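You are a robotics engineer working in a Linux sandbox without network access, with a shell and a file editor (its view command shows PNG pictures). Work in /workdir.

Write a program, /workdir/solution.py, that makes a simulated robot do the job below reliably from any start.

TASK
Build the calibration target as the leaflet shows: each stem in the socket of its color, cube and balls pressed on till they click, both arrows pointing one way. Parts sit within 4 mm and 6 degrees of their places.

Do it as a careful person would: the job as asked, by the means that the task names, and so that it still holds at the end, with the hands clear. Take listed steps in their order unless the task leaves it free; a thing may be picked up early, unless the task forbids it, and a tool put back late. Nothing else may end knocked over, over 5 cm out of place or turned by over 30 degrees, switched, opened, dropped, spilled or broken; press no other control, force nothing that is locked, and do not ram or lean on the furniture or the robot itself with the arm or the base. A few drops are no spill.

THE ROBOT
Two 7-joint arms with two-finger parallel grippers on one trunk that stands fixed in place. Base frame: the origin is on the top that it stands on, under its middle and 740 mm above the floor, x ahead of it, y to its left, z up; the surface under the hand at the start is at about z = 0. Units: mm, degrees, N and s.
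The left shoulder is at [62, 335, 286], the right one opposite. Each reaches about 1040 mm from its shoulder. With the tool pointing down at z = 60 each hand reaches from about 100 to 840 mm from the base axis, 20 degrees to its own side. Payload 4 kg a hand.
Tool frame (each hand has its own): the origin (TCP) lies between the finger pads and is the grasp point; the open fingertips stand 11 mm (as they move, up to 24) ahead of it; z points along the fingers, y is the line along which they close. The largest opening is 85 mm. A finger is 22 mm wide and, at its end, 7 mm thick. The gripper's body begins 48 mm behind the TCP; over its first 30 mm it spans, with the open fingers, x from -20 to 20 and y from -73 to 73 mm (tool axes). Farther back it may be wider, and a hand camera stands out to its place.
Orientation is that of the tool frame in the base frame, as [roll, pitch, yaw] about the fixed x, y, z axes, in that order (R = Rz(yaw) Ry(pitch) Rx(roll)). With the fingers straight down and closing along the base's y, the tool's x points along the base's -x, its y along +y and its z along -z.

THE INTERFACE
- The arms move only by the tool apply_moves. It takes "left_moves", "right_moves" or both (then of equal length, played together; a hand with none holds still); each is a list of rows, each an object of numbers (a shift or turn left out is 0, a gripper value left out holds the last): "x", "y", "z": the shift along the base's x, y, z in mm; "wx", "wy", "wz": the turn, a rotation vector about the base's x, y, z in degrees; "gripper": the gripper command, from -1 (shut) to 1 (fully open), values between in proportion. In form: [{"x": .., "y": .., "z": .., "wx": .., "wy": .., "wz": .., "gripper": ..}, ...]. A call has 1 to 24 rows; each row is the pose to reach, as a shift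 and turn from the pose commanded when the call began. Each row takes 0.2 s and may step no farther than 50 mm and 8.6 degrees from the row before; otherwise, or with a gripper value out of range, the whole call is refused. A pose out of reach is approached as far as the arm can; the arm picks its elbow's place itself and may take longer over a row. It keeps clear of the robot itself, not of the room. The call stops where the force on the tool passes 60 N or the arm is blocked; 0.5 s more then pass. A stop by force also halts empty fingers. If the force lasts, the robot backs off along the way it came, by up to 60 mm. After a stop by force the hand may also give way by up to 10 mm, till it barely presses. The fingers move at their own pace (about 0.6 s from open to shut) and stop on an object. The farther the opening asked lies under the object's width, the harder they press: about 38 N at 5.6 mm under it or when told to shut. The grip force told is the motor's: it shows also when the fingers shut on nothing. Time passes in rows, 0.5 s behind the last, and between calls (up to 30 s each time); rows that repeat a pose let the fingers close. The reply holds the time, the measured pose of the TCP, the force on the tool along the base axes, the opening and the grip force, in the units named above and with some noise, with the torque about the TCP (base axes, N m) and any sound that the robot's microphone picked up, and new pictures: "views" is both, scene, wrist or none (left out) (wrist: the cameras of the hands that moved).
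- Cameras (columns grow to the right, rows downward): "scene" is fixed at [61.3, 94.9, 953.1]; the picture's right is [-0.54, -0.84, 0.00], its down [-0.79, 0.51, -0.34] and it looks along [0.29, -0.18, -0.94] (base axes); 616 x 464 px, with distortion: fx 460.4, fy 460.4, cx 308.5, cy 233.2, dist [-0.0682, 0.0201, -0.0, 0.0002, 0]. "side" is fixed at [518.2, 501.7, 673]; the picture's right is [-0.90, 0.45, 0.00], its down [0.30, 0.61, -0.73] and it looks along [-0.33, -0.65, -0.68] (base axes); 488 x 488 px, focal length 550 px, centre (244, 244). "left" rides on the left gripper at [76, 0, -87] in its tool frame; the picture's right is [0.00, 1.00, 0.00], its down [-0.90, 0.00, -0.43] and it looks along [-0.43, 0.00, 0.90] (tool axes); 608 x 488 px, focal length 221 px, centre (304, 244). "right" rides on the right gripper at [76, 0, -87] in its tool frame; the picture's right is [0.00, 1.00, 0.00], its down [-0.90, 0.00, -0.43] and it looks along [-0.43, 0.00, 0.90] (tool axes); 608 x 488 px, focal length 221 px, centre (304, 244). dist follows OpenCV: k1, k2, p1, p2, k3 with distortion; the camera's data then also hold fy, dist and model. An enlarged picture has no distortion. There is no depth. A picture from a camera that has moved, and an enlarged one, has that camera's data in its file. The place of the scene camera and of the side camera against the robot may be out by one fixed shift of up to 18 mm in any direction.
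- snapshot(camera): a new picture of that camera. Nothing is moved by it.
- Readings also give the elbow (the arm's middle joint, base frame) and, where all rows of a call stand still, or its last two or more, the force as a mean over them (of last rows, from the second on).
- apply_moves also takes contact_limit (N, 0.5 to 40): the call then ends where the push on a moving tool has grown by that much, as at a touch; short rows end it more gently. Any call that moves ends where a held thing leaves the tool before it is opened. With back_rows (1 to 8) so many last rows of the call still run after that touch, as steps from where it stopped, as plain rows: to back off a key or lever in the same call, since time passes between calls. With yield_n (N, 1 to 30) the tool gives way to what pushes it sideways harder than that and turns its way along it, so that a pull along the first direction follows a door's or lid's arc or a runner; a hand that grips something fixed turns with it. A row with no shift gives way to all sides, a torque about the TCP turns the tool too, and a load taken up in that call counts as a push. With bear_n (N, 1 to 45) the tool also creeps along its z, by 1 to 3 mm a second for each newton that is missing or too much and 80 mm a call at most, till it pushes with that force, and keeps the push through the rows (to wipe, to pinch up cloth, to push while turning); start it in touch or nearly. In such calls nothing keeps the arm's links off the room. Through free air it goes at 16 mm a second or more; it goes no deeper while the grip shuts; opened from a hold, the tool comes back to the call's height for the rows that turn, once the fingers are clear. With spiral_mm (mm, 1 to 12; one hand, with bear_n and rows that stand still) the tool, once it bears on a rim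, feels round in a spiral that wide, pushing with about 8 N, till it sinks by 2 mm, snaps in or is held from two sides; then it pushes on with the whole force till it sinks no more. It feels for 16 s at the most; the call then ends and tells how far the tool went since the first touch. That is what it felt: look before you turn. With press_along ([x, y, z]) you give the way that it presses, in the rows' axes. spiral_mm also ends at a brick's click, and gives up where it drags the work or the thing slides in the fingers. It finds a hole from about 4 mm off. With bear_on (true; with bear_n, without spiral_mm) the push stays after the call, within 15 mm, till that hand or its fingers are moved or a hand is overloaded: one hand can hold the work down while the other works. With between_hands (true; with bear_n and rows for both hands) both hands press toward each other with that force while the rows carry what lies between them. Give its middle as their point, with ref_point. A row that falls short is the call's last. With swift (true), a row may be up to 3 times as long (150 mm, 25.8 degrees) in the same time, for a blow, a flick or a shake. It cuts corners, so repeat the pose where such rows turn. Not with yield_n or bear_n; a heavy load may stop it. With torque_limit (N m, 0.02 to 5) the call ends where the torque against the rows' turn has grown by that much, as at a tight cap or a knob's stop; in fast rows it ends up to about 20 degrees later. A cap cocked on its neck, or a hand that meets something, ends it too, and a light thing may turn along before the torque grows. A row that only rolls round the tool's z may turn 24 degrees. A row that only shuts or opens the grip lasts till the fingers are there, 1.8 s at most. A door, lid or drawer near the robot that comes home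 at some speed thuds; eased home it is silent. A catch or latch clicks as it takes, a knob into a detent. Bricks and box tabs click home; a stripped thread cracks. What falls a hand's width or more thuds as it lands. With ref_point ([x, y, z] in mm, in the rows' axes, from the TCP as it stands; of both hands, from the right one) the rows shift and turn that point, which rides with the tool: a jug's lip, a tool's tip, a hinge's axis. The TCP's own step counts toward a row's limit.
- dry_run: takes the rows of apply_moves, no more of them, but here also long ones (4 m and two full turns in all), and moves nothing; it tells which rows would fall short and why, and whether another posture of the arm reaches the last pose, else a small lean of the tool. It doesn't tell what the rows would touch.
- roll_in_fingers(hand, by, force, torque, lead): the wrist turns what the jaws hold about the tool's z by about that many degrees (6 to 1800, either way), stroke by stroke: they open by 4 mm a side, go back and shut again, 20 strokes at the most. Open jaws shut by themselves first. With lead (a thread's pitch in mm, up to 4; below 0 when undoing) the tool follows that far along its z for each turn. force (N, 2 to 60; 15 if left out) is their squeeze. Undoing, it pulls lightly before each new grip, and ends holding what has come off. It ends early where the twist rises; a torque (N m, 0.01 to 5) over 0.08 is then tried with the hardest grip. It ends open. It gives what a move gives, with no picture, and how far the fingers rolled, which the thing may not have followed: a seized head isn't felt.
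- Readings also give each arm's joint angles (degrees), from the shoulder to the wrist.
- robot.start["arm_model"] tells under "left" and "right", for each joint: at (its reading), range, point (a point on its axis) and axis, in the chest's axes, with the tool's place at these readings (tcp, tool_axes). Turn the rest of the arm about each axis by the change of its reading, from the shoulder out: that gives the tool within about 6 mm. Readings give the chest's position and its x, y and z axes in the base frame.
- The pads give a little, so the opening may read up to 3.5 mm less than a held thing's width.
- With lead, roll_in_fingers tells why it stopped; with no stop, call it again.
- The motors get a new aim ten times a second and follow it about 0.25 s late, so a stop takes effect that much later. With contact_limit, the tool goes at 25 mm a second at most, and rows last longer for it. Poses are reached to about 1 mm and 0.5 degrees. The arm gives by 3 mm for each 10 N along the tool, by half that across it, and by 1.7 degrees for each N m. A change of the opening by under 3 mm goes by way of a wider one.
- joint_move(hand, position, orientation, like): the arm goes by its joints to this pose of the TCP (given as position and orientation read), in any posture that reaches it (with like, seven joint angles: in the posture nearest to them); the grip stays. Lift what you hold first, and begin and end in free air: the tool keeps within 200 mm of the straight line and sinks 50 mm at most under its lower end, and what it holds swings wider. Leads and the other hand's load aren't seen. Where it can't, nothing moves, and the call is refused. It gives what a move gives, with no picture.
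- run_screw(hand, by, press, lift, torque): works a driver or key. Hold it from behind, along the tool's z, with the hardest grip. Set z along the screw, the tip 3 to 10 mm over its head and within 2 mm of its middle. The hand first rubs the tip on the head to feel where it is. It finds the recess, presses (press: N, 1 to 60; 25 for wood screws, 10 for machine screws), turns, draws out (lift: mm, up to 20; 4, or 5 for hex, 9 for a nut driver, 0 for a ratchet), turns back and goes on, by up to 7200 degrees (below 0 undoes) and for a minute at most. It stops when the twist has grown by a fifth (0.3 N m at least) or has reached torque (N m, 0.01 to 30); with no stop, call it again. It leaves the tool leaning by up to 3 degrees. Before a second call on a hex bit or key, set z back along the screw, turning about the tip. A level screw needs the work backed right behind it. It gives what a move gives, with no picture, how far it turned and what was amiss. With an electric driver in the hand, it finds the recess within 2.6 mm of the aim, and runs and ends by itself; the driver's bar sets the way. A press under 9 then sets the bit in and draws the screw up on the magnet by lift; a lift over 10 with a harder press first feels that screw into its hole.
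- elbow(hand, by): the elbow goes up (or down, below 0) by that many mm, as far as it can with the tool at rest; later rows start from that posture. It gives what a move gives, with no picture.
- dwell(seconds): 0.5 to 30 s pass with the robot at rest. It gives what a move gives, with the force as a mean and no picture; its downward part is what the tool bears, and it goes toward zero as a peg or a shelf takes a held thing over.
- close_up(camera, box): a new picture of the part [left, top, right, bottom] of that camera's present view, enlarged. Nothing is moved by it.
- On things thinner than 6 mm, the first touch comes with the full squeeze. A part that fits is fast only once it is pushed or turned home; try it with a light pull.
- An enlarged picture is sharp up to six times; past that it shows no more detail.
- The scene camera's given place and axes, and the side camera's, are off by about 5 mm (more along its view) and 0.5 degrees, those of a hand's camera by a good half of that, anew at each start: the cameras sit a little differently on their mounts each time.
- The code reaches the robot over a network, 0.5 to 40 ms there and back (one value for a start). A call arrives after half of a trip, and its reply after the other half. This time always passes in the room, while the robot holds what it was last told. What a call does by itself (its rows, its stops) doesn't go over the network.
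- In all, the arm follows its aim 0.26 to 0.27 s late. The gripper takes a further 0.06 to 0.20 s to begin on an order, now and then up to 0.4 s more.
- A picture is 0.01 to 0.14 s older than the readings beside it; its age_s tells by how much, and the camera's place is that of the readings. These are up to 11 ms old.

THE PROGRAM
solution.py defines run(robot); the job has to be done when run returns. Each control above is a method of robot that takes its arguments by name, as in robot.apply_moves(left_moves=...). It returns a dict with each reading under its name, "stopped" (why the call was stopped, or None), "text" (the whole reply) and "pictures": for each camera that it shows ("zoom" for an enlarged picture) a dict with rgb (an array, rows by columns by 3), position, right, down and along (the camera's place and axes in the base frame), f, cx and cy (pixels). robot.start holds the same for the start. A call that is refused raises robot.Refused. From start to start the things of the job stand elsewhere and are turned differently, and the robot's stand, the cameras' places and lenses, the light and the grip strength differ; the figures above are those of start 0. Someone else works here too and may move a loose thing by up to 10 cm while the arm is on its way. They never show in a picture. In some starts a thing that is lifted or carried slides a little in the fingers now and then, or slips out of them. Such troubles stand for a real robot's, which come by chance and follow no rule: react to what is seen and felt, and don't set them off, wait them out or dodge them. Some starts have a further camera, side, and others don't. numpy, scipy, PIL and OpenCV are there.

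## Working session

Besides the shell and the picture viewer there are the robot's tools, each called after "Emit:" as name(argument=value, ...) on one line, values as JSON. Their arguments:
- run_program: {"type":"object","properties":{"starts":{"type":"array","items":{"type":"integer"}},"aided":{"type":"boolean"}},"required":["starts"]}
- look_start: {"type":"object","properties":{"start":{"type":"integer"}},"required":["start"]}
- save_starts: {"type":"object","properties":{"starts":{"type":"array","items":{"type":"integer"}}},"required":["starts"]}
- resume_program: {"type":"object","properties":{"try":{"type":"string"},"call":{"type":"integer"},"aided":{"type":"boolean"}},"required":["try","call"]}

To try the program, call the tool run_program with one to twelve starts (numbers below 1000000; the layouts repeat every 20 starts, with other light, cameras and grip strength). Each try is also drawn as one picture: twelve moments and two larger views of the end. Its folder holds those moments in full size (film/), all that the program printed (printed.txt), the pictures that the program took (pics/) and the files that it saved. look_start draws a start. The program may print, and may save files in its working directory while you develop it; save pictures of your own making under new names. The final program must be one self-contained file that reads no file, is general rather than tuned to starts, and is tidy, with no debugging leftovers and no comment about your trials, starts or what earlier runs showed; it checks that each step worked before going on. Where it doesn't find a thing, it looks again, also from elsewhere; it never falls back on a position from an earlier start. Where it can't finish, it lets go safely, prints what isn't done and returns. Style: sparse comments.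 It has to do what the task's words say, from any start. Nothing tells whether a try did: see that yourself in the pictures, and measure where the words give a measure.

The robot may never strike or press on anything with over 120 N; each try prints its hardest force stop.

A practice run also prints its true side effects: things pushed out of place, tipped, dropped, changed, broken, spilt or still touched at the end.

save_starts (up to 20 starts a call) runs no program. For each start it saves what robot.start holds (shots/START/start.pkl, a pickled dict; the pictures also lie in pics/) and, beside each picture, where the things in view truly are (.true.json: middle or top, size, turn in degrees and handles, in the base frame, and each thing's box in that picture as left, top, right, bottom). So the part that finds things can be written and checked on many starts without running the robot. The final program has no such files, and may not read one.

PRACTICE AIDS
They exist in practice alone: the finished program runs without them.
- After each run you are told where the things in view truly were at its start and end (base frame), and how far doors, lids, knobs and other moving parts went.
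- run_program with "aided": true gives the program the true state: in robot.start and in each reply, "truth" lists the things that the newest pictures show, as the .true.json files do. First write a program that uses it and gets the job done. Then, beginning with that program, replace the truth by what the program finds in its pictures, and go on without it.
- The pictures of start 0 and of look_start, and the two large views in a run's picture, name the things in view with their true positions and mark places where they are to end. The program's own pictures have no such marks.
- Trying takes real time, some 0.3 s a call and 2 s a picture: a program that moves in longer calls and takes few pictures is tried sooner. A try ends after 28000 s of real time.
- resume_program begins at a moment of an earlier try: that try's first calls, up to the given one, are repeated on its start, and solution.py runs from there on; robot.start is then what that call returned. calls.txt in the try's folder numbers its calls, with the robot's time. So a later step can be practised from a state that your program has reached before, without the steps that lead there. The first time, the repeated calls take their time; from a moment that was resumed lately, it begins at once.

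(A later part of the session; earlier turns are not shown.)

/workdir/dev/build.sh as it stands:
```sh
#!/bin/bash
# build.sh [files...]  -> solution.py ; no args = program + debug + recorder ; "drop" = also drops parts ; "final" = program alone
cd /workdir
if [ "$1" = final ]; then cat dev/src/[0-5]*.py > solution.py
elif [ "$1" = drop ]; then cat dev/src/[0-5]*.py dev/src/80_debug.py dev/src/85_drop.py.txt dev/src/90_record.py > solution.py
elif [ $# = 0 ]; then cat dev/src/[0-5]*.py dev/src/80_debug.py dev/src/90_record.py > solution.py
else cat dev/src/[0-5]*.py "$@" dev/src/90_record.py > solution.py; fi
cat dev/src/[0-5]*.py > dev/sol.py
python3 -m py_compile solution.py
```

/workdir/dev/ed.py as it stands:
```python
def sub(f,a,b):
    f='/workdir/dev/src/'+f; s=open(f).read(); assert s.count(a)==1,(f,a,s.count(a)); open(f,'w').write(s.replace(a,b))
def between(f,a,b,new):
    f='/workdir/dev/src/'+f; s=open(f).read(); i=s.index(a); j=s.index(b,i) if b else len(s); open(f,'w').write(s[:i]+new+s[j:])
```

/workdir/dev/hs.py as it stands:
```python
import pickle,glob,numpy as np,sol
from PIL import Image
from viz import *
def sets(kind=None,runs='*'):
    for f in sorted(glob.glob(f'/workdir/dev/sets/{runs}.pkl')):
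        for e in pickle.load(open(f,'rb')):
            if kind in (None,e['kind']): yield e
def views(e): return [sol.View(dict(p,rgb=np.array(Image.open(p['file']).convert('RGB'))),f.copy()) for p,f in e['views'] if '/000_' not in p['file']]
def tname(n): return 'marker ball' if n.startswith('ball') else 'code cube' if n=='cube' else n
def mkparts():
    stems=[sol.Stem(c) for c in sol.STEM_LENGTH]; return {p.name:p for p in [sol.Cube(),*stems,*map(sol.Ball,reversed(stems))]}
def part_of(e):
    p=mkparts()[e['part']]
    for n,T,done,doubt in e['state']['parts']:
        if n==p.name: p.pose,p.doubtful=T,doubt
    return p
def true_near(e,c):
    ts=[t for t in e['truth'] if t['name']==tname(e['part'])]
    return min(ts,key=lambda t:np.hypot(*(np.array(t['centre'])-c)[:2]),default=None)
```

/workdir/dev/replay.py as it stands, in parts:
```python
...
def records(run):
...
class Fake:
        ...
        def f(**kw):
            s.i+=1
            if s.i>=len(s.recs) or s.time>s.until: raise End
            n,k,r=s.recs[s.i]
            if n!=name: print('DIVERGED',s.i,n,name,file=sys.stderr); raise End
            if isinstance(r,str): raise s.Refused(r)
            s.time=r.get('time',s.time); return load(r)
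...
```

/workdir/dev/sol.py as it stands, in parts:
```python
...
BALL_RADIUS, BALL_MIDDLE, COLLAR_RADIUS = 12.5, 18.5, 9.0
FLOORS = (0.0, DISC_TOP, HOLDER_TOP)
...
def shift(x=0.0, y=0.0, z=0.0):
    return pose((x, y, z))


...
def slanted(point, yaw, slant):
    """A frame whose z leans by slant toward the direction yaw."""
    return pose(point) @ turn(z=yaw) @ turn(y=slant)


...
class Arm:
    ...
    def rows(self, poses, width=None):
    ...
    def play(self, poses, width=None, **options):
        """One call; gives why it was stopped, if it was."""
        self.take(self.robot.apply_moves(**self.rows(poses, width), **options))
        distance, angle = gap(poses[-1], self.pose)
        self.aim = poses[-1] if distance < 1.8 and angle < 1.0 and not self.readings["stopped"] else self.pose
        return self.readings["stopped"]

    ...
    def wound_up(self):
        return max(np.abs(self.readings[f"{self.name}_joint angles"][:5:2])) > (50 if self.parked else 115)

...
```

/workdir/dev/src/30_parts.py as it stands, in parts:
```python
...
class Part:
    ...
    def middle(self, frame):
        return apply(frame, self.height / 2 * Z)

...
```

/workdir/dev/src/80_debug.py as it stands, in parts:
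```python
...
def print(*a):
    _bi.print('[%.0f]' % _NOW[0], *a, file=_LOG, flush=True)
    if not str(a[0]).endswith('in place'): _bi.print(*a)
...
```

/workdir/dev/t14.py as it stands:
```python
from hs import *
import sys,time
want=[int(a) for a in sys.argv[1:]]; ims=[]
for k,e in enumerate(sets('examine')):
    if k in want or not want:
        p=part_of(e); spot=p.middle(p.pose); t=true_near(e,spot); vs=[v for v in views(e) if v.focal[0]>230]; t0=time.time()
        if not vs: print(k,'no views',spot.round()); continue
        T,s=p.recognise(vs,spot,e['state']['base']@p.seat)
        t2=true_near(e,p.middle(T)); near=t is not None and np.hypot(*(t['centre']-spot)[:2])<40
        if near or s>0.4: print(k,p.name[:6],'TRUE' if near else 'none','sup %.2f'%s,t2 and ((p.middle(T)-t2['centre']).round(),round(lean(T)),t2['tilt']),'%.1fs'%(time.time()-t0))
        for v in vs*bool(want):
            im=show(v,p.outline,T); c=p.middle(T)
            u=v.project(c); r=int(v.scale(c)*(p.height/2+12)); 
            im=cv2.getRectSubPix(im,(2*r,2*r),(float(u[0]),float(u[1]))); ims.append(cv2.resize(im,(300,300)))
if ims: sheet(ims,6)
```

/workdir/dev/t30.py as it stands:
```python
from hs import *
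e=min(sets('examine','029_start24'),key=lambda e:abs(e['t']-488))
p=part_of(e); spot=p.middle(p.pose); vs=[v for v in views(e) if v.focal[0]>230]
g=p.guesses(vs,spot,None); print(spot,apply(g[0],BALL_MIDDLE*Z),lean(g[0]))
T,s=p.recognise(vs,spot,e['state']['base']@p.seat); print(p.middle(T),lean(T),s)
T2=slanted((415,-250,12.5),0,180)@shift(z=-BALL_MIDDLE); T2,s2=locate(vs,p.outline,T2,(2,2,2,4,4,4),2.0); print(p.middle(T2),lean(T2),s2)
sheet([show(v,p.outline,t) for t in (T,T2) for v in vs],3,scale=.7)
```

View /workdir/dev/m.png

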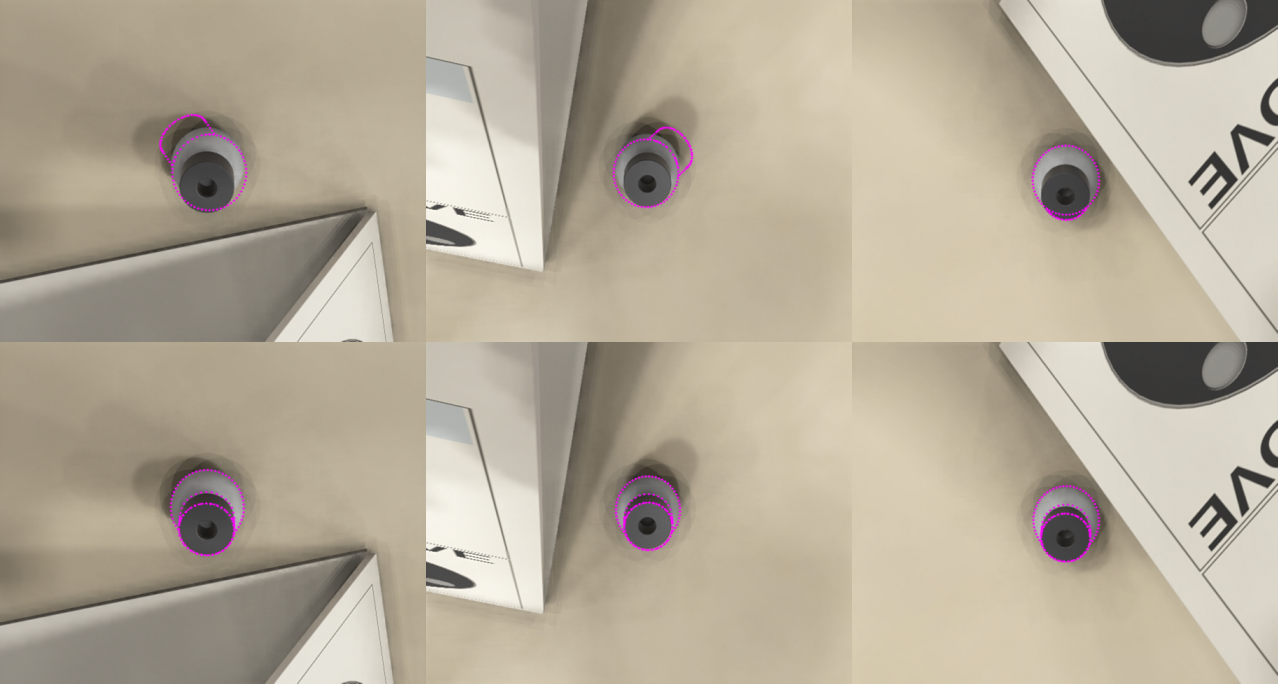

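```bash
cd /workdir/dev; python3 - <<'EOF'
from ed import *
P='30_parts.py'
between(P,"        attitudes = [(0, 0 if standing","\n\ndef overlaps",'''        attitudes = [(0, 0)] * int(standing) + list(product(range(0, 360, 10), (45, self.lying_slant, 110, 145)))
        frames = [slanted(middle[:3, 3], yaw, slant) for yaw, slant in attitudes]
        frames += [slanted((*middle[:2, 3], floor + BALL_RADIUS), 0, 180) for floor in FLOORS]
        return [frame @ shift(z=-BALL_MIDDLE) for frame in frames]
''')
EOF
./build.sh; python3 t30.py; python3 t14.py 2>&1 | grep -E 'ball' | head -70; cat t28.py
```

```text
[ 412.5 -247.5   15.5] [ 414.07 -249.16   17.21] 0.0
[ 414.72 -249.55   15.98] 179.52798410511824 0.756578947368421
[ 414.71 -249.57   16.03] 179.53270130454285 0.6960352422907489
0 ball o TRUE sup 0.83 (array([-0., -0.,  1.]), 79, 80) 2.2s
1 ball o TRUE sup 0.81 (array([-0., -0.,  0.]), 79, 80) 2.2s
2 ball o TRUE sup 0.90 (array([-0.,  0.,  0.]), 79, 80) 2.2s
3 ball o TRUE sup 0.90 (array([-0.,  0.,  0.]), 79, 80) 2.2s
38 ball o none sup 0.43 (array([ 88.,  13., -83.]), 79, 0) 2.2s
39 ball o TRUE sup 0.90 (array([ 1., -0.,  1.]), 79, 80) 2.6s
40 ball o TRUE sup 0.90 (array([0., 0., 1.]), 79, 80) 2.7s
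45 ball o TRUE sup 0.79 (array([ 0., -0.,  0.]), 79, 80) 2.4s
51 ball o TRUE sup 0.30 (array([  2.,  -1., -65.]), 45, 0) 2.3s
58 ball o TRUE sup 0.88 (array([-1.,  0.,  1.]), 79, 80) 2.2s
59 ball o TRUE sup 0.71 (array([-0., -0.,  0.]), 82, 85) 2.3s
68 ball o none sup 0.41 (array([120., -11., -56.]), 45, 0) 1.9s
72 ball o TRUE sup 0.67 (array([-0., -0.,  0.]), 76, 80) 2.2s
79 ball o TRUE sup 0.28 (array([ -1.,   2., -85.]), 46, 0) 2.2s
85 ball o TRUE sup 0.68 (array([0., 0., 0.]), 81, 85) 2.3s
86 ball o TRUE sup 0.62 (array([0., 0., 0.]), 81, 85) 2.4s
87 ball o TRUE sup 0.72 (array([0., 0., 1.]), 82, 85) 2.3s
88 ball o TRUE sup 0.69 (array([0., 0., 1.]), 83, 85) 2.4s
89 ball o TRUE sup 0.72 (array([0., 0., 1.]), 82, 85) 2.3s
90 ball o TRUE sup 0.68 (array([0., 1., 0.]), 79, 85) 2.5s
91 ball o TRUE sup 0.60 (array([ 1.,  1., -1.]), 44, 85) 2.3s
92 ball o TRUE sup 0.62 (array([ 1.,  1., -1.]), 43, 85) 2.2s
93 ball o TRUE sup 0.70 (array([0., 0., 1.]), 81, 85) 2.3s
94 ball o TRUE sup 0.72 (array([0., 0., 1.]), 82, 85) 2.2s
95 ball o TRUE sup 0.73 (array([0., 1., 0.]), 81, 85) 2.3s
96 ball o TRUE sup 0.68 (array([0., 0., 0.]), 83, 85) 2.2s
97 ball o TRUE sup 0.64 (array([ 1.,  1., -1.]), 44, 85) 2.2s
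98 ball o TRUE sup 0.61 (array([ 1.,  1., -1.]), 43, 85) 2.3s
99 ball o TRUE sup 0.63 (array([ 1.,  1., -2.]), 43, 85) 2.1s
100 ball o TRUE sup 0.71 (array([0., 1., 0.]), 81, 85) 2.1s
101 ball o TRUE sup 0.73 (array([ 0., -0.,  0.]), 79, 80) 2.6s
102 ball o TRUE sup 0.75 (array([ 0., -0.,  0.]), 79, 80) 2.7s
103 ball o TRUE sup 0.77 (array([-0., -0., -0.]), 79, 80) 2.6s
104 ball o TRUE sup 0.78 (array([ 0., -0.,  0.]), 79, 80) 2.7s
105 ball o TRUE sup 0.78 (array([ 0., -0.,  0.]), 79, 80) 2.8s
106 ball o TRUE sup 0.81 (array([ 0., -0., -0.]), 79, 80) 2.6s
107 ball o TRUE sup 0.78 (array([ 0., -0., -0.]), 79, 80) 2.6s
108 ball o TRUE sup 0.74 (array([ 0., -0.,  0.]), 78, 80) 2.6s
109 ball o TRUE sup 0.75 (array([ 0., -0., -0.]), 79, 80) 2.5s
110 ball o TRUE sup 0.67 (array([ 0., -2., -1.]), 38, 80) 2.7s
111 ball o TRUE sup 0.73 (array([ 0., -0.,  0.]), 77, 80) 2.7s
112 ball o TRUE sup 0.78 (array([ 0., -0., -0.]), 79, 80) 2.4s
113 ball o TRUE sup 0.81 (array([ 0., -0.,  0.]), 78, 80) 2.4s
114 ball o TRUE sup 0.81 (array([ 1.,  0., -0.]), 79, 80) 2.2s
115 ball o TRUE sup 0.89 (array([ 0.,  0., -0.]), 79, 80) 2.6s
116 ball o TRUE sup 0.90 (array([0., 0., 1.]), 79, 80) 2.1s
117 ball o TRUE sup 0.95 (array([ 0., -0.,  1.]), 80, 80) 2.3s
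118 ball o TRUE sup 0.31 (array([-1., -4., -9.]), 45, 0) 2.0s
119 ball o TRUE sup 0.76 (array([-0.,  0., -0.]), 180, 180) 2.0s
121 ball o TRUE sup 0.24 (array([ 3., -1.,  7.]), 44, 180) 2.0s
# plan offline from harvested examines (dry runs always pass); draws the fine map
from hs import *
from replay import records,load
import sys,time,sol
ims=[]
for a in sys.argv[1:]:
    run,t=a.split(':')
    e=min(sets('examine',run),key=lambda e:abs(e['t']-float(t)))
    vs=views(e); wide=[v for v in vs if v.focal[0]<230]; vs=[v for v in vs if v.focal[0]>=230]
    sv=[Overview(v) for v in views(next(sets('survey',run)))]
    wb=sol.white_balance
    for v in vs:
        sc=[]
        for o in sv[1:]: sol.white_balance=lambda v:o.view.balance; sc.append(Overview(v).table.mean())
        v.balance=sv[1+int(np.argmax(sc))].view.balance
    sol.white_balance=wb
    p0=part_of(e); T,s=p0.recognise(vs,p0.middle(p0.pose),e['state']['base']@p0.seat)
    class R:
        class Refused(Exception): pass
        start=load(records('/workdir/runs/'+e['run'])[1][0][2])
        def dry_run(s,**k): return {'text':''}
    j=Job(R()); j.make_room=lambda *a:None; st=e['state']; j.base,j.clutter,j.body=st['base'],st['clutter'],st['body']
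    for a in j.arms: a.aim=a.park; a.readings[a.name+'_position']=a.park[:3,3]
    for q,(n,P,done,doubt) in zip(j.parts,st['parts']):
        q.pose,q.done,q.doubtful=P,done,doubt
        if n==e['part']: part=q
    part.pose,part.doubtful=T,True
    if wide: O=[Overview(v) for v in wide]
    else:
        wb=sol.white_balance; sol.white_balance=lambda v:v.balance; O=[Overview(v) for v in vs]; sol.white_balance=wb
    j.map_surroundings(part,O)
    print(run,part.name[:8],part.middle(T).round(),round(lean(T)),'axis',round(heading(T[:3,2])),'sup %.2f'%s,len(part.surroundings))
    c=part.middle(T); G=np.stack(np.meshgrid(np.arange(-90,90,.4),np.arange(-90,90,.4)),-1)+c[:2]
    im=vs[0].sample(vs[0].project(on_level(G,8))).astype(np.uint8).copy(); px=lambda q:tuple(int(x) for x in (np.array(q[:2])-c[:2]+90)/.4)
    for q in part.surroundings: cv2.circle(im,px(q),2,(255,0,0),-1)
    for step in range(4):
        t=time.time()
        try: arm,g,way,goal=j.plan(part)
        except Trouble as tr: print('   ',tr); break
        if step==0:
            for q in apply(g,hand_points(part.opening))[:FINGERS]: cv2.circle(im,px(q),3,(0,255,0) if q[2]<14 else (0,0,255),-1)
        tool=goal@inverse(part.pose)@g
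        print('   ',arm.name,'grasp y%.0f tilt %.0f camz %.1f'%(heading(g[:3,0]),180-lean(g),g[2,0]),'-> goal',goal[:3,3].round(),'lean %.0f'%lean(goal),'hand tilt %.0f camz %.1f'%(180-lean(tool),tool[2,0]),'%.1fs'%(time.time()-t))
        if gap(goal,j.base@part.seat)[0]<5: break
        part.pose=goal; part.surroundings=part.surroundings[:0]
    ims.append(im)
sheet(ims,3)
```

```bash
cd /workdir/dev; python3 t28.py 029_start24:488; python3 t14.py 121
```

```text
029_start24 ball on  [ 415. -250.   16.] 180 axis 50 sup 0.76 96
    right grasp y-90 tilt 22 camz -0.4 -> goal [ 457. -300.   25.] lean 135 hand tilt 24 camz 0.4 4.2s
    right grasp y0 tilt 12 camz 0.2 -> goal [ 363. -313.   12.] lean 90 hand tilt 57 camz 0.8 15.1s
    right grasp y105 tilt 12 camz -0.2 -> goal [ 290. -378.    9.] lean 78 hand tilt 6 camz -0.0 8.6s
    right grasp y-90 tilt 33 camz 0.5 -> goal [ 230. -300.    0.] lean 0 hand tilt 46 camz -0.7 0.5s
121 ball o TRUE sup 0.24 (array([ 3., -1.,  7.]), 44, 180) 2.2s
```

View /workdir/dev/m.png

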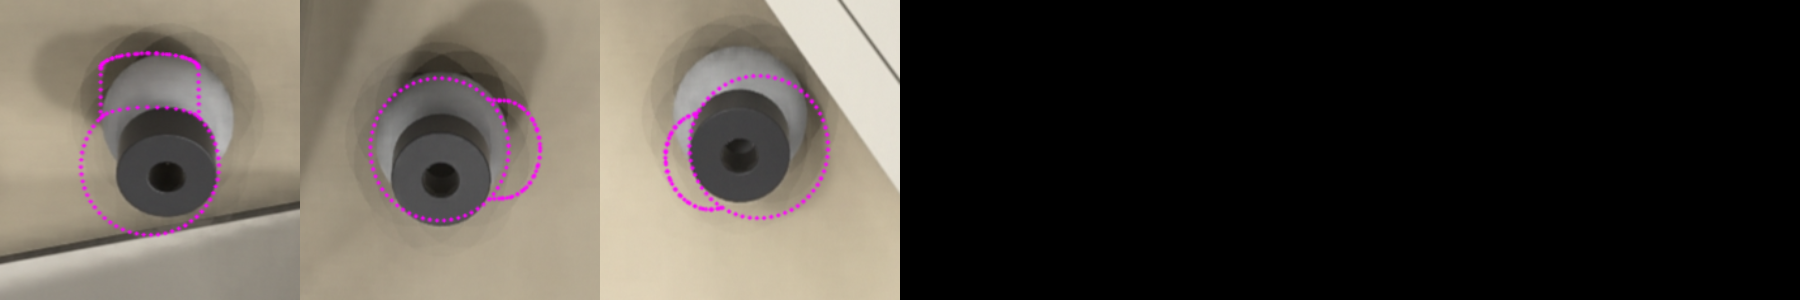

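```bash
cd /workdir/dev; python3 - <<'EOF'
from ed import *
P='30_parts.py'
sub(P,"""        frames += [slanted((*middle[:2, 3], floor + BALL_RADIUS), 0, 180) for floor in FLOORS]
""","""        frames += [shift(x, y) @ slanted((*middle[:2, 3], floor + BALL_RADIUS), 0, 180)
                   for floor, x, y in product(FLOORS, *[np.arange(-6, 6.1, 1.5)] * 2)]
""")
EOF
./build.sh; python3 t14.py 2>&1 | grep -E 'ball' | awk '{printf "%s %s %s %s %s | ", $1,$4,$6,$(NF-2),$(NF-1)}'; python3 mkresume.py 029_start24 319
```

```text
0 TRUE 0.83 79, 80) | 1 TRUE 0.81 79, 80) | 2 TRUE 0.90 79, 80) | 3 TRUE 0.90 79, 80) | 39 TRUE 0.90 79, 80) | 40 TRUE 0.90 79, 80) | 45 TRUE 0.79 79, 80) | 51 TRUE 0.30 179, 0) | 58 TRUE 0.88 79, 80) | 59 TRUE 0.71 82, 85) | 68 none 0.41 45, 0) | 72 TRUE 0.67 76, 80) | 79 TRUE 0.28 46, 0) | 85 TRUE 0.68 81, 85) | 86 TRUE 0.62 81, 85) | 87 TRUE 0.72 82, 85) | 88 TRUE 0.69 83, 85) | 89 TRUE 0.72 82, 85) | 90 TRUE 0.68 79, 85) | 91 TRUE 0.60 44, 85) | 92 TRUE 0.62 43, 85) | 93 TRUE 0.70 81, 85) | 94 TRUE 0.72 82, 85) | 95 TRUE 0.73 81, 85) | 96 TRUE 0.68 83, 85) | 97 TRUE 0.64 44, 85) | 98 TRUE 0.61 43, 85) | 99 TRUE 0.63 43, 85) | 100 TRUE 0.71 81, 85) | 101 TRUE 0.73 79, 80) | 102 TRUE 0.75 79, 80) | 103 TRUE 0.77 79, 80) | 104 TRUE 0.78 79, 80) | 105 TRUE 0.78 79, 80) | 106 TRUE 0.81 79, 80) | 107 TRUE 0.78 79, 80) | 108 TRUE 0.74 78, 80) | 109 TRUE 0.75 79, 80) | 110 TRUE 0.67 38, 80) | 111 TRUE 0.73 77, 80) | 112 TRUE 0.78 79, 80) | 113 TRUE 0.81 78, 80) | 114 TRUE 0.81 79, 80) | 115 TRUE 0.89 79, 80) | 116 TRUE 0.90 79, 80) | 117 TRUE 0.95 80, 80) | 118 TRUE 0.38 179, 0) | 119 TRUE 0.74 179, 180) | 121 TRUE 0.84 180, 180) | 
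```

Emit:
resume_program(try="029_start24", call=319, aided=true)

```text
start 24: the program ran to its end; ended at 650 s after 207 calls; force stops 0; side effects: none; picture: runs/031_start24/film.png
truly, at the start (base frame, mm): target base middle [223.0, -65.0, 23.0], turned -82.0 degrees; green stem middle [181.0, 240.0, 58.0], turned -60.0 degrees; red stem middle [206.0, 197.0, 38.0], turned -60.0 degrees; blue stem middle [231.0, 154.0, 68.0], turned -60.0 degrees; yellow stem middle [256.0, 110.0, 48.0], turned -60.0 degrees; marker ball middle [14.0, -127.0, 16.0], turned -32.0 degrees; marker ball middle [82.0, 7.0, 16.0], turned 57.0 degrees; marker ball middle [328.0, -281.0, 16.0], turned -91.0 degrees; marker ball middle [273.0, -202.0, 16.0], turned 44.0 degrees; code cube middle [194.0, -276.0, 20.0], turned 100.0 degrees; leaflet middle [450.0, -6.0, 133.0], turned -89.0 degrees; pen pot middle [455.0, 350.0, 49.0], turned -90.0 degrees; stem holder middle [219.0, 175.0, 11.0], turned -60.0 degrees; notebook middle [455.0, -470.0, 7.0], turned -96.0 degrees
truly, at the end (base frame, mm): target base middle [223.0, -65.0, 23.0], turned -82.0 degrees; green stem middle [281.0, -103.0, 68.0], turned -61.0 degrees; red stem middle [176.0, -16.0, 48.0], turned -52.0 degrees; blue stem middle [264.0, -9.0, 78.0], turned -67.0 degrees; yellow stem middle [198.0, -129.0, 58.0], turned -67.0 degrees; marker ball middle [176.0, -16.0, 88.0], turned -38.0 degrees; marker ball middle [281.0, -103.0, 128.0], turned 124.0 degrees; marker ball middle [198.0, -129.0, 108.0], turned -67.0 degrees; marker ball middle [264.0, -9.0, 148.0], turned 175.0 degrees; code cube middle [223.0, -65.0, 54.0], turned -82.0 degrees; pen pot middle [455.0, 350.0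, 49.0], turned -90.0 degrees; notebook middle [455.0, -470.0, 7.0], turned -96.0 degrees
ball on the blue stem: it is not seen standing where it was expected
The target is built.
real seconds 274
```

```bash
cd /workdir/dev; awk -F'[][]' '$2>=405' ../runs/031_start24/log.txt | cut -c1-190; python3 mkresume.py 029_start24 345
```

```text
  [405] right (282.0 -99.4 141.0 y83.2 l21.9) F [0.  0.1 0.1] w 23.6 ['heard: snap', 'TOUCH']
  [405] press True [ 0.1 -0.6  0.1 -0.   0.   0. ]
  [408] seated True 0.98 [-0.1 -0.4  0.7  0.   0.   0. ]
[408] ball on the green stem: in place
  [408] plan ball on the blue stem right (412.5 -250.0 27.5 y-90.0 l0.0) height 294 2 goal (263.6 -8.3 132.0 y173.2 l0.0)
[419] ball on the blue stem: it is not seen standing where it was expected
  [436] examine (414.5 -249.7 31.1 y178.2 l0.5) axis -34 sup [0.84, 0.86, 0.82] TRUE (array([ 0.4, -0.2,  0.4]), 180)
  [436] plan ball on the blue stem right (414.6 -253.2 30.9 y-90.0 l22.0) height 273 2 goal (456.8 -300.0 25.5 y-90.0 l45.5)
  [482] right (458.8 -301.5 27.5 y1.7 l23.5) F [0.  0.2 0. ] w 24.0 ['TOUCH']
  [515] examine (433.7 -304.0 7.4 y0.8 l75.2) axis 4 sup [0.93, 0.77, 0.94] TRUE (array([-0.6, -0. , -0.3]), 80)
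  [515] plan ball on the blue stem right (443.1 -301.5 27.2 y-15.0 l12.0) height 240 1 goal (290.0 -281.9 8.8 y-90.0 l78.5)
  [547] right (292.6 -292.1 26.9 y-108.7 l8.8) F [ 0.8 -0.3  0.9] w 24.5 ['TOUCH']
  [565] examine (293.0 -278.7 8.1 y-99.1 l79.0) axis -101 sup [0.94, 0.82, 0.61] TRUE (array([-0.1, -0.3, -0.1]), 80)
  [565] plan ball on the blue stem right (288.3 -302.8 26.2 y79.0 l45.0) height 91 1 goal (230.0 -240.0 0.0 y165.0 l0.0)
  [596] right (241.6 -242.3 27.9 y-15.2 l34.4) F [-0.2 -0.4  1.3] w 24.7 ['TOUCH']
  [613] swing right (419.6 -379.8 380.3 y89.8 l0.4) [-10.   7.  -2.  86.  -0.  87.  98.]
  [613] plan ball on the blue stem left (230.0 -240.0 27.5 y-90.0 l0.0) height 308 1 goal (263.6 -8.3 132.0 y158.2 l0.0)
  [620] inspect (231.1 -239.2 0.0 y0.0 l0.0) sup [0.92, 0.91, 0.97, 0.97, 0.34, 0.98] TRUE (array([-0.1,  0.2,  0.5]), 0)
  [620] plan ball on the blue stem left (231.1 -239.2 27.5 y-90.0 l0.0) height 93 1 goal (263.6 -8.3 132.0 y-6.8 l0.0)
  [629] held moved [ 0. -0. -0.] [0.  0.1 0. ] sup [0.9, 0.9, 0.92, 0.61, 0.63] TRUE (array([-0. , -0.1,  0.5]), 0)
  [629] fetched [ 0.1 -0.1  0.  -0.  -0.  -0. ] sup [0.92, 0.61, 0.63] w 24.1 TRUE (array([ 0.7, -0.7, 24.5]), 0)
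  [634] base (223.2 -64.7 -0.0 y-172.1 l0.0) True sup [0.82]
  [634] held moved [ 0.  0. -0.] [0. 0. 0.] sup [0.9, 0.9, 0.75, 0.93, 0.66] TRUE (array([-0. , -0.2, -0.7]), 0)
  [634] align (263.7 -8.9 159.3 y-96.6 l0.2) change [-0.   0.1 -0.   0.   0.  -0. ] sup [0.83]
  [643] left (263.4 -9.8 159.3 y-96.8 l0.3) F [-0.4 -0.3  1.3] w 24.1 ['heard: snap', 'TOUCH']
  [643] press True [-0.3 -0.9 -0.   0.1  0.  -0.2]
  [645] seated True 0.97 [ 0.1 -0.3 -0.1 -0.1 -0.  -0. ]
[645] ball on the blue stem: in place
  [645] seated True 0.97 [ 0.1 -0.2 -0.  -0.1 -0.  -0. ]
  [645] seated True 0.97 [ 0.1 -0.3 -0.1  0.2  0.1  0. ]
  [645] seated True 0.91 [ 0.1 -0.2 -0.2  0.1 -0.   0. ]
  [645] seated True 0.81 [-0.1 -0.3 -0.1 -0.  -0.1  0. ]
  [645] seated True 0.99 [ 0.1 -0.1 -0.1  0.3  0.2  0.1]
[650] The target is built.
[650] real seconds 274
time 404.0 [('cube', True, False), ('blue stem', True, False), ('green stem', True, False), ('yellow stem', True, False), ('red stem', True, False), ('ball on the red stem', True, False), ('ball on the yellow stem', True, False), ('ball on the green stem', False, True), ('ball on the blue stem', False, False)]
```

Emit:
resume_program(try="029_start24", call=345, aided=true)

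```text
start 24: the program ran to its end; ended at 1255 s after 756 calls; force stops 0; side effects: none; picture: runs/032_start24/film.png
truly, at the start (base frame, mm): target base middle [223.0, -65.0, 23.0], turned -82.0 degrees; green stem middle [181.0, 240.0, 58.0], turned -60.0 degrees; red stem middle [206.0, 197.0, 38.0], turned -60.0 degrees; blue stem middle [231.0, 154.0, 68.0], turned -60.0 degrees; yellow stem middle [256.0, 110.0, 48.0], turned -60.0 degrees; marker ball middle [14.0, -127.0, 16.0], turned -32.0 degrees; marker ball middle [82.0, 7.0, 16.0], turned 57.0 degrees; marker ball middle [328.0, -281.0, 16.0], turned -91.0 degrees; marker ball middle [273.0, -202.0, 16.0], turned 44.0 degrees; code cube middle [194.0, -276.0, 20.0], turned 100.0 degrees; leaflet middle [450.0, -6.0, 133.0], turned -89.0 degrees; pen pot middle [455.0, 350.0, 49.0], turned -90.0 degrees; stem holder middle [219.0, 175.0, 11.0], turned -60.0 degrees; notebook middle [455.0, -470.0, 7.0], turned -96.0 degrees
truly, at the end (base frame, mm): target base middle [223.0, -65.0, 23.0], turned -82.0 degrees; green stem middle [282.0, -103.0, 68.0], turned -43.0 degrees; red stem middle [176.0, -16.0, 48.0], turned -52.0 degrees; blue stem middle [264.0, -9.0, 78.0], turned -67.0 degrees; yellow stem middle [198.0, -129.0, 58.0], turned -67.0 degrees; marker ball middle [176.0, -16.0, 88.0], turned -38.0 degrees; marker ball middle [282.0, -103.0, 128.0], turned 118.0 degrees; marker ball middle [198.0, -129.0, 108.0], turned -67.0 degrees; marker ball middle [232.0, -307.0, 16.0], turned 123.0 degrees; code cube middle [223.0, -65.0, 54.0], turned -82.0 degrees; pen pot middle [455.0, 350.0, 49.0], turned -90.0 degrees; notebook middle [455.0, -470.0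, 7.0], turned -96.0 degrees
ball on the green stem: the green stem is not seen home on its seat
green stem: the right arm was stopped: stopped in row 7 (right hand): the force on the tool changed by as much as was asked; the commanded pose now lies on the row's line, as far along as the tool got
green stem: the right arm was stopped: stopped in row 22 (right hand): the force on the tool changed by as much as was asked; the commanded pose now lies on the row's line, as far along as the tool got
ball on the blue stem: it is not seen standing where it was expected
ball on the blue stem: the right arm falls short
ball on the blue stem: its stem is not seen clearly
ball on the blue stem: its stem is not seen clearly
ball on the blue stem: its stem is not seen clearly
ball on the blue stem: its stem is not seen clearly
ball on the blue stem: its stem is not seen clearly
ball on the blue stem: its stem is not seen clearly
ball on the blue stem: its stem is not seen clearly
ball on the blue stem: its stem is not seen clearly
ball on the blue stem: its stem is not seen clearly
ball on the blue stem: its stem is not seen clearly
ball on the blue stem: its stem is not seen clearly
ball on the blue stem: its stem is not seen clearly
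ball on the blue stem: its stem is not seen clearly
ball on the blue stem: its stem is not seen clearly
ball on the blue stem: its stem is not seen clearly
ball on the blue stem: its stem is not seen clearly
ball on the blue stem: its stem is not seen clearly
ball on the blue stem: its stem is not seen clearly
ball on the blue stem: its stem is not seen clearly
ball on the blue stem: its stem is not seen clearly
ball on the blue stem: its stem is not seen clearly
ball on the blue stem: its stem is not seen clearly
ball on the blue stem: its stem is not seen clearly
ball on the blue stem: its stem is not seen clearly
ball on the blue stem: the right arm finds no way
ball on the blue stem: its stem is not seen clearly
Not done: ball on the blue stem
real seconds 962
```

```bash
cd /workdir/dev; awk -F'[][]' '$2<=1040' ../runs/032_start24/log.txt | grep -v swing | cut -c1-200 | head -120
```

```text
  [0] base (223.4 -64.8 -0.0 y-171.8 l0.0) True sup [0.71]
  [407] held moved [ 3.4 -0.7  9.7] [ 0.1 -9.  -0.1] sup [0.32, 0.51, 0.5, 0.42, 0.52] TRUE (array([5.9, 0.1, 5.6]), 14)
  [410] base (223.3 -65.1 -0.0 y-171.8 l0.0) True sup [0.77]
  [414] base (223.5 -65.1 -0.0 y-171.8 l0.0) True sup [0.88]
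  [421] base (223.5 -65.2 -0.0 y-171.8 l0.0) True sup [0.68]
  [421] seated False 0.04 [-0.1  0.   0.3 -0.  -0.1  0. ]
[421] ball on the green stem: the green stem is not seen home on its seat
  [434] right (81.2 5.3 36.9 y15.0 l13.0) F [-0.1  0.4  0.7] w 23.1 ['TOUCH']
  [459] examine (348.1 -94.0 7.1 y-90.6 l92.2) axis 90 sup [0.66, 0.6, 0.36] TRUE (array([-1.3,  1. ,  0.8]), 90)
  [471] plan green stem right (348.2 -72.5 26.2 y89.8 l0.0) height 308 1 goal (290.0 -218.5 5.9 y-90.0 l90.0)
  [488] right (347.7 -73.5 45.5 y89.8 l0.3) F [-0.8 -0.1 -1.5] w 23.8 ['TOUCH']
[488] green stem: the right arm was stopped: stopped in row 7 (right hand): the force on the tool changed by as much as was asked; the commanded pose now lies on the row's line, as far along as the to
  [509] examine (348.7 -92.9 6.3 y-87.9 l90.5) axis 92 sup [0.81, 0.82, 0.77] TRUE (array([-0.3, -0.1,  0.1]), 90)
  [509] plan green stem right (347.0 -32.4 27.6 y91.5 l12.0) height 300 2 goal (290.0 -218.5 5.9 y-90.0 l90.0)
  [535] right (346.4 -33.0 30.3 y91.7 l12.0) F [-0.9 -0.5  0.8] w 23.1 ['TOUCH']
[535] green stem: the right arm was stopped: stopped in row 22 (right hand): the force on the tool changed by as much as was asked; the commanded pose now lies on the row's line, as far along as the t
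  [557] examine (348.7 -93.4 6.2 y-88.3 l90.2) axis 92 sup [0.74, 0.75, 0.71] TRUE (array([-0.3,  0.4, -0. ]), 90)
  [557] plan green stem right (347.8 -61.9 26.0 y-88.4 l0.0) height 300 2 goal (290.0 -218.5 5.9 y-90.0 l90.0)
  [607] right (289.4 -250.3 26.0 y90.0 l0.4) F [-0.6  0.   1.2] w 11.9 ['TOUCH']
  [630] examine (292.3 -218.8 6.0 y106.6 l90.0) axis -90 sup [0.87, 0.72, 0.82] TRUE (array([-0.5, -0.2,  0. ]), 90)
  [630] plan green stem right (292.7 -303.5 26.5 y-89.8 l45.0) height 247 2 goal (281.5 -103.3 16.0 y113.2 l0.0)
  [648] held moved [-0.2  0.  -0.2] [-0.  -0.2 -0. ] sup [0.9, 0.9, 0.73, 0.64, 0.68] TRUE (array([0.1, 0.2, 0.1]), 90)
  [648] fetched [ 0.1  0.3 -0.1 -0.2 -0.   0.2] sup [0.73, 0.64, 0.68] w 11.9 TRUE (array([-0.8,  0.5, 24.9]), 90)
  [660] base (223.9 -65.4 -0.0 y-171.8 l0.0) True sup [0.76]
  [662] held moved [-0.1  0.1 -0.1] [-0.  -0.1 -0. ] sup [0.8, 0.8, 0.61, 0.6, 0.5] TRUE (array([ 0.1, -0.2,  0.5]), 0)
  [662] align (289.9 -122.3 100.5 y112.8 l45.2) change [-0.3  0.3 -0.   0.1  0.1  0. ] sup [0.44]
  [672] right (290.5 -122.8 100.7 y112.7 l45.0) F [0.1 0.7 0.2] w 11.9 ['TOUCH']
  [672] press True [ 0.6 -0.5  0.2 -0.3  0.2  0.2]
  [674] seated True 0.89 [ 0.  -0.1  0.6  0.1 -0.1  0. ]
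[674] green stem: in place
  [674] plan ball on the green stem right (84.3 6.7 28.8 y15.0 l22.0) height 254 2 goal (281.9 -103.6 112.0 y98.2 l0.0)
  [684] inspect (82.7 6.8 0.0 y-0.0 l0.0) sup [0.93, 0.93, 0.94, 0.94, 0.94, 0.36] TRUE (array([0.3, 0.2, 0.5]), 0)
  [684] plan ball on the green stem right (86.0 7.6 28.8 y15.0 l22.0) height 94 1 goal (281.9 -103.6 112.0 y68.2 l0.0)
  [695] held moved [-0.   0.1 -0.1] [-0.  0.  0.] sup [0.75, 0.75, 0.77, 0.6, 0.55] TRUE (array([ 0.8,  0.2, -0.6]), 1)
  [695] fetched [-0.4 -0.7  0.  -0.  -0.   0. ] sup [0.77, 0.6, 0.55] w 22.9 TRUE (array([ 1.7, -0.1, 24.5]), 1)
  [700] base (223.3 -64.8 -0.0 y-171.8 l0.0) True sup [0.66]
  [701] held moved [ 0.   0.1 -0. ] [-0.  0.  0.] sup [0.82, 0.89, 0.65, 0.82, 0.62] TRUE (array([ 0.9, -0. , -0.4]), 1)
  [701] align (281.7 -99.3 141.3 y83.3 l22.0) change [-0.1 -0.3 -0.  -0.   0.  -0. ] sup [0.67]
  [706] right (281.7 -99.4 141.3 y83.5 l22.0) F [ 0.4 -0.3  1.1] w 22.9 ['heard: snap', 'TOUCH']
  [706] press True [-0.  -0.1 -0.  -0.   0.2  0.2]
  [709] seated True 0.99 [ 0.1 -0.1  0.7  0.1  0.   0. ]
[709] ball on the green stem: in place
  [709] plan ball on the blue stem right (412.5 -250.0 27.5 y-90.0 l0.0) height 294 2 goal (263.6 -8.5 132.0 y173.2 l0.0)
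[720] ball on the blue stem: it is not seen standing where it was expected
  [738] examine (414.6 -249.6 30.8 y178.0 l0.3) axis -34 sup [0.81, 0.7, 0.84] TRUE (array([ 0.3, -0.4,  0.7]), 180)
  [738] plan ball on the blue stem right (414.7 -253.0 30.6 y-90.0 l22.0) height 273 2 goal (456.9 -300.0 25.5 y-90.0 l45.3)
  [782] right (460.5 -299.1 28.6 y2.0 l23.5) F [-1.2 -0.3  1.3] w 24.5 ['TOUCH']
  [808] examine (434.6 -306.4 9.8 y22.8 l83.4) axis 8 sup [0.84, 0.75, 0.94] TRUE (array([ 0.1,  0.2, -0.6]), 85)
  [808] plan ball on the blue stem right (454.9 -307.1 27.2 y-30.0 l12.0) height 226 2 goal (290.0 -378.1 8.8 y90.0 l78.5)
  [844] right (294.0 -359.9 27.8 y51.9 l7.1) F [0.8 0.1 0.6] w 30.5 ['TOUCH']
  [870] examine (289.4 -376.4 9.5 y78.5 l82.9) axis 86 sup [0.65, 0.84, 0.95] TRUE (array([-0.4, -0.9, -0.4]), 85)
  [876] plan ball on the blue stem right (291.0 -351.8 26.2 y86.2 l45.0) height 303 1 goal (230.0 -300.0 0.0 y105.0 l0.0)
  [895] right (270.2 -336.9 75.1 y93.4 l13.0) F [-0.3 -0.1 -0.1] w 24.4 ['right hand out of reach, approached as far as the arm can: row 6 (row 6: joint 4 at its end (1 is at the shoul']
[895] ball on the blue stem: the right arm falls short
  [901] base (223.8 -65.3 -0.0 y-171.7 l0.0) True sup [0.41]
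  [902] held moved [0.2 0.2 0.1] [-0.  0. -0.] sup [0.72, 0.57, 0.59, 0.56, 0.57] TRUE (array([-0.4,  0.6,  0.6]), 3)
  [906] base (223.3 -65.0 -0.0 y-171.7 l0.0) True sup [0.6]
  [906] seated True 0.94 [ 0.1  0.   0.5 -0.1  0.  -0. ]
[906] ball on the blue stem: its stem is not seen clearly
  [911] base (223.8 -65.2 -0.0 y-171.8 l0.0) True sup [0.41]
  [912] held moved [-0.   0.   0.2] [-0.  0. -0.] sup [0.75, 0.7, 0.7, 0.7, 0.7] TRUE (array([-0.6,  0.1,  0.5]), 3)
  [912] align (268.5 -19.7 158.5 y99.0 l38.1) change [ 2.2  1.9  0.1 -0.   0.  -0. ] sup [0.11]
  [916] right (269.2 -18.7 167.0 y99.4 l38.6) F [0.1 0.2 0.3] w 24.4 ['TOUCH']
  [916] press False [ 0.7  1.   8.5  0.5 -0.   0.3]
  [917] held moved [ 0.1 -0.   0. ] [-0.  0.  0.] sup [0.8, 0.78, 0.8, 0.8, 0.8] TRUE (array([ 0.3,  0.6, -0.7]), 3)
  [921] base (223.5 -64.9 -0.0 y-171.8 l0.0) True sup [0.6]
  [921] seated True 0.91 [-0.   0.   0.8 -0.1 -0.   0. ]
[921] ball on the blue stem: its stem is not seen clearly
  [926] base (223.8 -65.3 -0.0 y-171.7 l0.0) True sup [0.4]
  [928] held moved [ 0.1  0.  -0.2] [-0. -0.  0.] sup [0.77, 0.79, 0.79, 0.77, 0.77] TRUE (array([ 0.1,  0.6, -0.3]), 3)
  [932] base (223.4 -65.0 0.0 y-171.7 l0.0) True sup [0.6]
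  [932] seated True 0.91 [ 0.1 -0.   0.7 -0.1  0.  -0. ]
[932] ball on the blue stem: its stem is not seen clearly
  [937] base (223.9 -65.2 -0.0 y-171.8 l0.0) True sup [0.4]
  [938] held moved [ 0.1 -0.  -0.1] [-0. -0.  0.] sup [0.8, 0.8, 0.79, 0.8, 0.77] TRUE (array([-0.1, -0.3,  0. ]), 3)
  [942] base (223.4 -65.0 -0.0 y-171.8 l0.0) True sup [0.56]
  [942] seated True 0.94 [ 0.   0.   0.8 -0.1 -0.   0. ]
[942] ball on the blue stem: its stem is not seen clearly
  [947] base (224.0 -65.3 -0.0 y-171.9 l0.0) True sup [0.4]
  [948] held moved [ 0.  0. -0.] [-0. -0. -0.] sup [0.79, 0.75, 0.75, 0.75, 0.74] TRUE (array([-0.1, -0.2, -0.1]), 3)
  [952] base (223.4 -64.8 -0.0 y-171.7 l0.0) True sup [0.6]
  [952] seated True 0.9 [ 0.1  0.1  0.5 -0.1  0.  -0. ]
[952] ball on the blue stem: its stem is not seen clearly
  [957] base (223.8 -65.4 -0.0 y-171.8 l0.0) True sup [0.41]
  [958] held moved [ 0.  0. -0.] [-0. -0. -0.] sup [0.75, 0.79, 0.79, 0.77, 0.79] TRUE (array([-0.8, -0.4,  0.2]), 3)
  [962] base (223.4 -64.9 -0.0 y-171.7 l0.0) True sup [0.58]
  [962] seated True 0.93 [ 0.2 -0.   0.7 -0.1  0.  -0. ]
[962] ball on the blue stem: its stem is not seen clearly
  [967] base (223.7 -65.4 -0.0 y-171.8 l0.0) True sup [0.39]
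  [968] held moved [ 0.  0. -0.] [0. 0. 0.] sup [0.77, 0.7, 0.79, 0.79, 0.7] TRUE (array([-0.4, -0.5,  0.2]), 3)
  [972] base (223.8 -64.7 -0.0 y-171.6 l0.0) True sup [0.6]
  [972] seated True 0.91 [ 0.2 -0.1  0.6 -0.1  0.  -0. ]
[972] ball on the blue stem: its stem is not seen clearly
  [977] base (223.8 -65.3 -0.0 y-171.8 l0.0) True sup [0.41]
  [978] held moved [ 0. -0.  0.] [-0.  0. -0.] sup [0.75, 0.75, 0.74, 0.74, 0.75] TRUE (array([-0.5,  0.2,  0.4]), 3)
  [983] base (223.5 -65.0 -0.0 y-171.9 l0.0) True sup [0.6]
  [983] seated True 0.91 [ 0.1  0.1  0.6 -0.1  0.  -0. ]
[983] ball on the blue stem: its stem is not seen clearly
  [988] base (223.7 -65.4 -0.0 y-171.8 l0.0) True sup [0.41]
  [989] held moved [ 0. -0.  0.] [-0. -0. -0.] sup [0.69, 0.66, 0.7, 0.7, 0.7] TRUE (array([-0.1, -0.2, -0. ]), 3)
  [993] base (223.7 -65.0 -0.0 y-171.7 l0.0) True sup [0.59]
  [993] seated True 0.93 [ 0.1  0.   0.7 -0.1  0.   0. ]
[993] ball on the blue stem: its stem is not seen clearly
  [998] base (223.9 -65.6 -0.0 y-171.8 l0.0) True sup [0.38]
  [1000] held moved [-0.  -0.   0.1] [ 0.  0. -0.] sup [0.72, 0.74, 0.75, 0.74, 0.74] TRUE (array([-0.4,  0.5, -0.2]), 3)
  [1004] base (223.8 -64.9 -0.0 y-171.8 l0.0) True sup [0.62]
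  [1004] seated True 0.91 [ 0.1 -0.   0.7 -0.1  0.  -0. ]
[1004] ball on the blue stem: its stem is not seen clearly
  [1008] base (223.7 -65.3 -0.0 y-171.7 l0.0) True sup [0.42]
  [1010] held moved [0. 0. 0.] [-0. -0. -0.] sup [0.8, 0.75, 0.74, 0.74, 0.75] TRUE (array([-0.9, -0.2,  0. ]), 3)
  [1014] base (223.0 -64.8 -0.0 y-171.8 l0.0) True sup [0.55]
  [1014] seated True 0.95 [ 0.1 -0.   0.8 -0.1 -0.   0. ]
[1014] ball on the blue stem: its stem is not seen clearly
  [1019] base (223.6 -65.2 -0.0 y-171.7 l0.0) True sup [0.39]
  [1020] held moved [0. 0. 0.] [-0.  0. -0.] sup [0.72, 0.72, 0.77, 0.74, 0.77] TRUE (array([-0.5, -0.1, -0.2]), 3)
  [1024] base (223.4 -64.9 -0.0 y-171.8 l0.0) True sup [0.6]
  [1024] seated True 0.92 [ 0.   0.1  0.5 -0.1 -0.   0. ]
[1024] ball on the blue stem: its stem is not seen clearly
  [1029] base (224.0 -65.1 -0.0 y-171.8 l0.0) True sup [0.41]
  [1030] held moved [ 0. -0.  0.] [ 0.  0. -0.] sup [0.74, 0.69, 0.74, 0.74, 0.74] TRUE (array([-0.5, -0.3, -0.1]), 3)
```

```bash
cd /workdir/dev; cat > t31.py <<'EOF'
# t31.py DIR t0 t1 : calls in that span, short
import sys,numpy as np
from replay import records
np.set_printoptions(precision=0,suppress=True,linewidth=200)
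d,recs=records('/workdir/runs/'+sys.argv[1]); t=0
for i,(n,k,r) in enumerate(recs):
    if isinstance(r,dict): t=r.get('time',t)
    if float(sys.argv[2])<=t<=float(sys.argv[3]) and n in('apply_moves','dry_run'):
        h='left' if 'left_moves' in k else 'right'; rows=k[h+'_moves']; f=lambda q:np.array([q[c] for c in ('x','y','z','wx','wy','wz')])
        if n=='dry_run': print(i,t,'DRY',h,*[f(q) for q in rows],(r if isinstance(r,str) else r['text'])[:160].replace('\n',' '))
        else: print(i,t,'MOVE',h,len(rows),f(rows[-1]),'->',np.array(r[h+'_position']),np.array(r[h+'_joint angles']),r['stopped'] and r['stopped'][:40],[l[:200] for l in r['text'].split('\n') if 'reach' in l])
EOF
python3 t31.py 032_start24 886 897
```

```text
328 886.8 MOVE right 2 [ 0. -1. -0.  0.  0.  0.] -> [ 290. -352.   26.] [ 29.  50. -12. 131.  55.  51.  -9.] None []
329 887.8 MOVE right 2 [ 0.  0. -0.  0.  0.  0.] -> [ 290. -352.   26.] [ 29.  50. -12. 131.  55.  51.  -9.] None []
330 889.1 MOVE right 2 [0. 0. 0. 0. 0. 0.] -> [ 291. -352.   25.] [ 29.  50. -12. 131.  55.  51.  -9.] None []
331 890.7 MOVE right 5 [ 0.  0. 25.  0.  0.  0.] -> [ 291. -352.   51.] [ 28.  46. -13. 132.  52.  54.  -5.] None []
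332 890.7 DRY right [ 0.  0. 24.  0.  0.  0.] [-58.  39.  24.  83.   9.  16.] [-58.  39.  12.  83.   9.  16.] every row is in reach
333 891.9 MOVE right 3 [ 0.  0. 24.  0.  0.  0.] -> [ 291. -352.   75.] [ 27.  42. -15. 132.  49.  57.  -1.] None []
334 895.3 MOVE right 15 [-58.  39.   0.  83.   9.  16.] -> [ 270. -337.   75.] [-34.  56. -86. 145.  69.  73. -10.] None ['right hand out of reach, approached as far as the arm can: row 6 (row 6: joint 4 at its end (1 is at the shoulder); short by 4.0 mm and 3.0 degrees)']
335 896.3 MOVE right 2 [0. 0. 0. 0. 0. 0.] -> [ 270. -337.   75.] [-34.  56. -86. 145.  69.  73. -10.] None []
336 897.0 MOVE right 1 [0. 0. 0. 0. 0. 0.] -> [ 270. -337.   75.] [-34.  56. -86. 145.  69.  73. -10.] None []
337 897.0 DRY right [  0.   0. 123.   0.   0.   0.] [ -4. 316. 123.  51.   5.   5.] [ -4. 316.  83.  51.   5.   5.] every row is in reach
```

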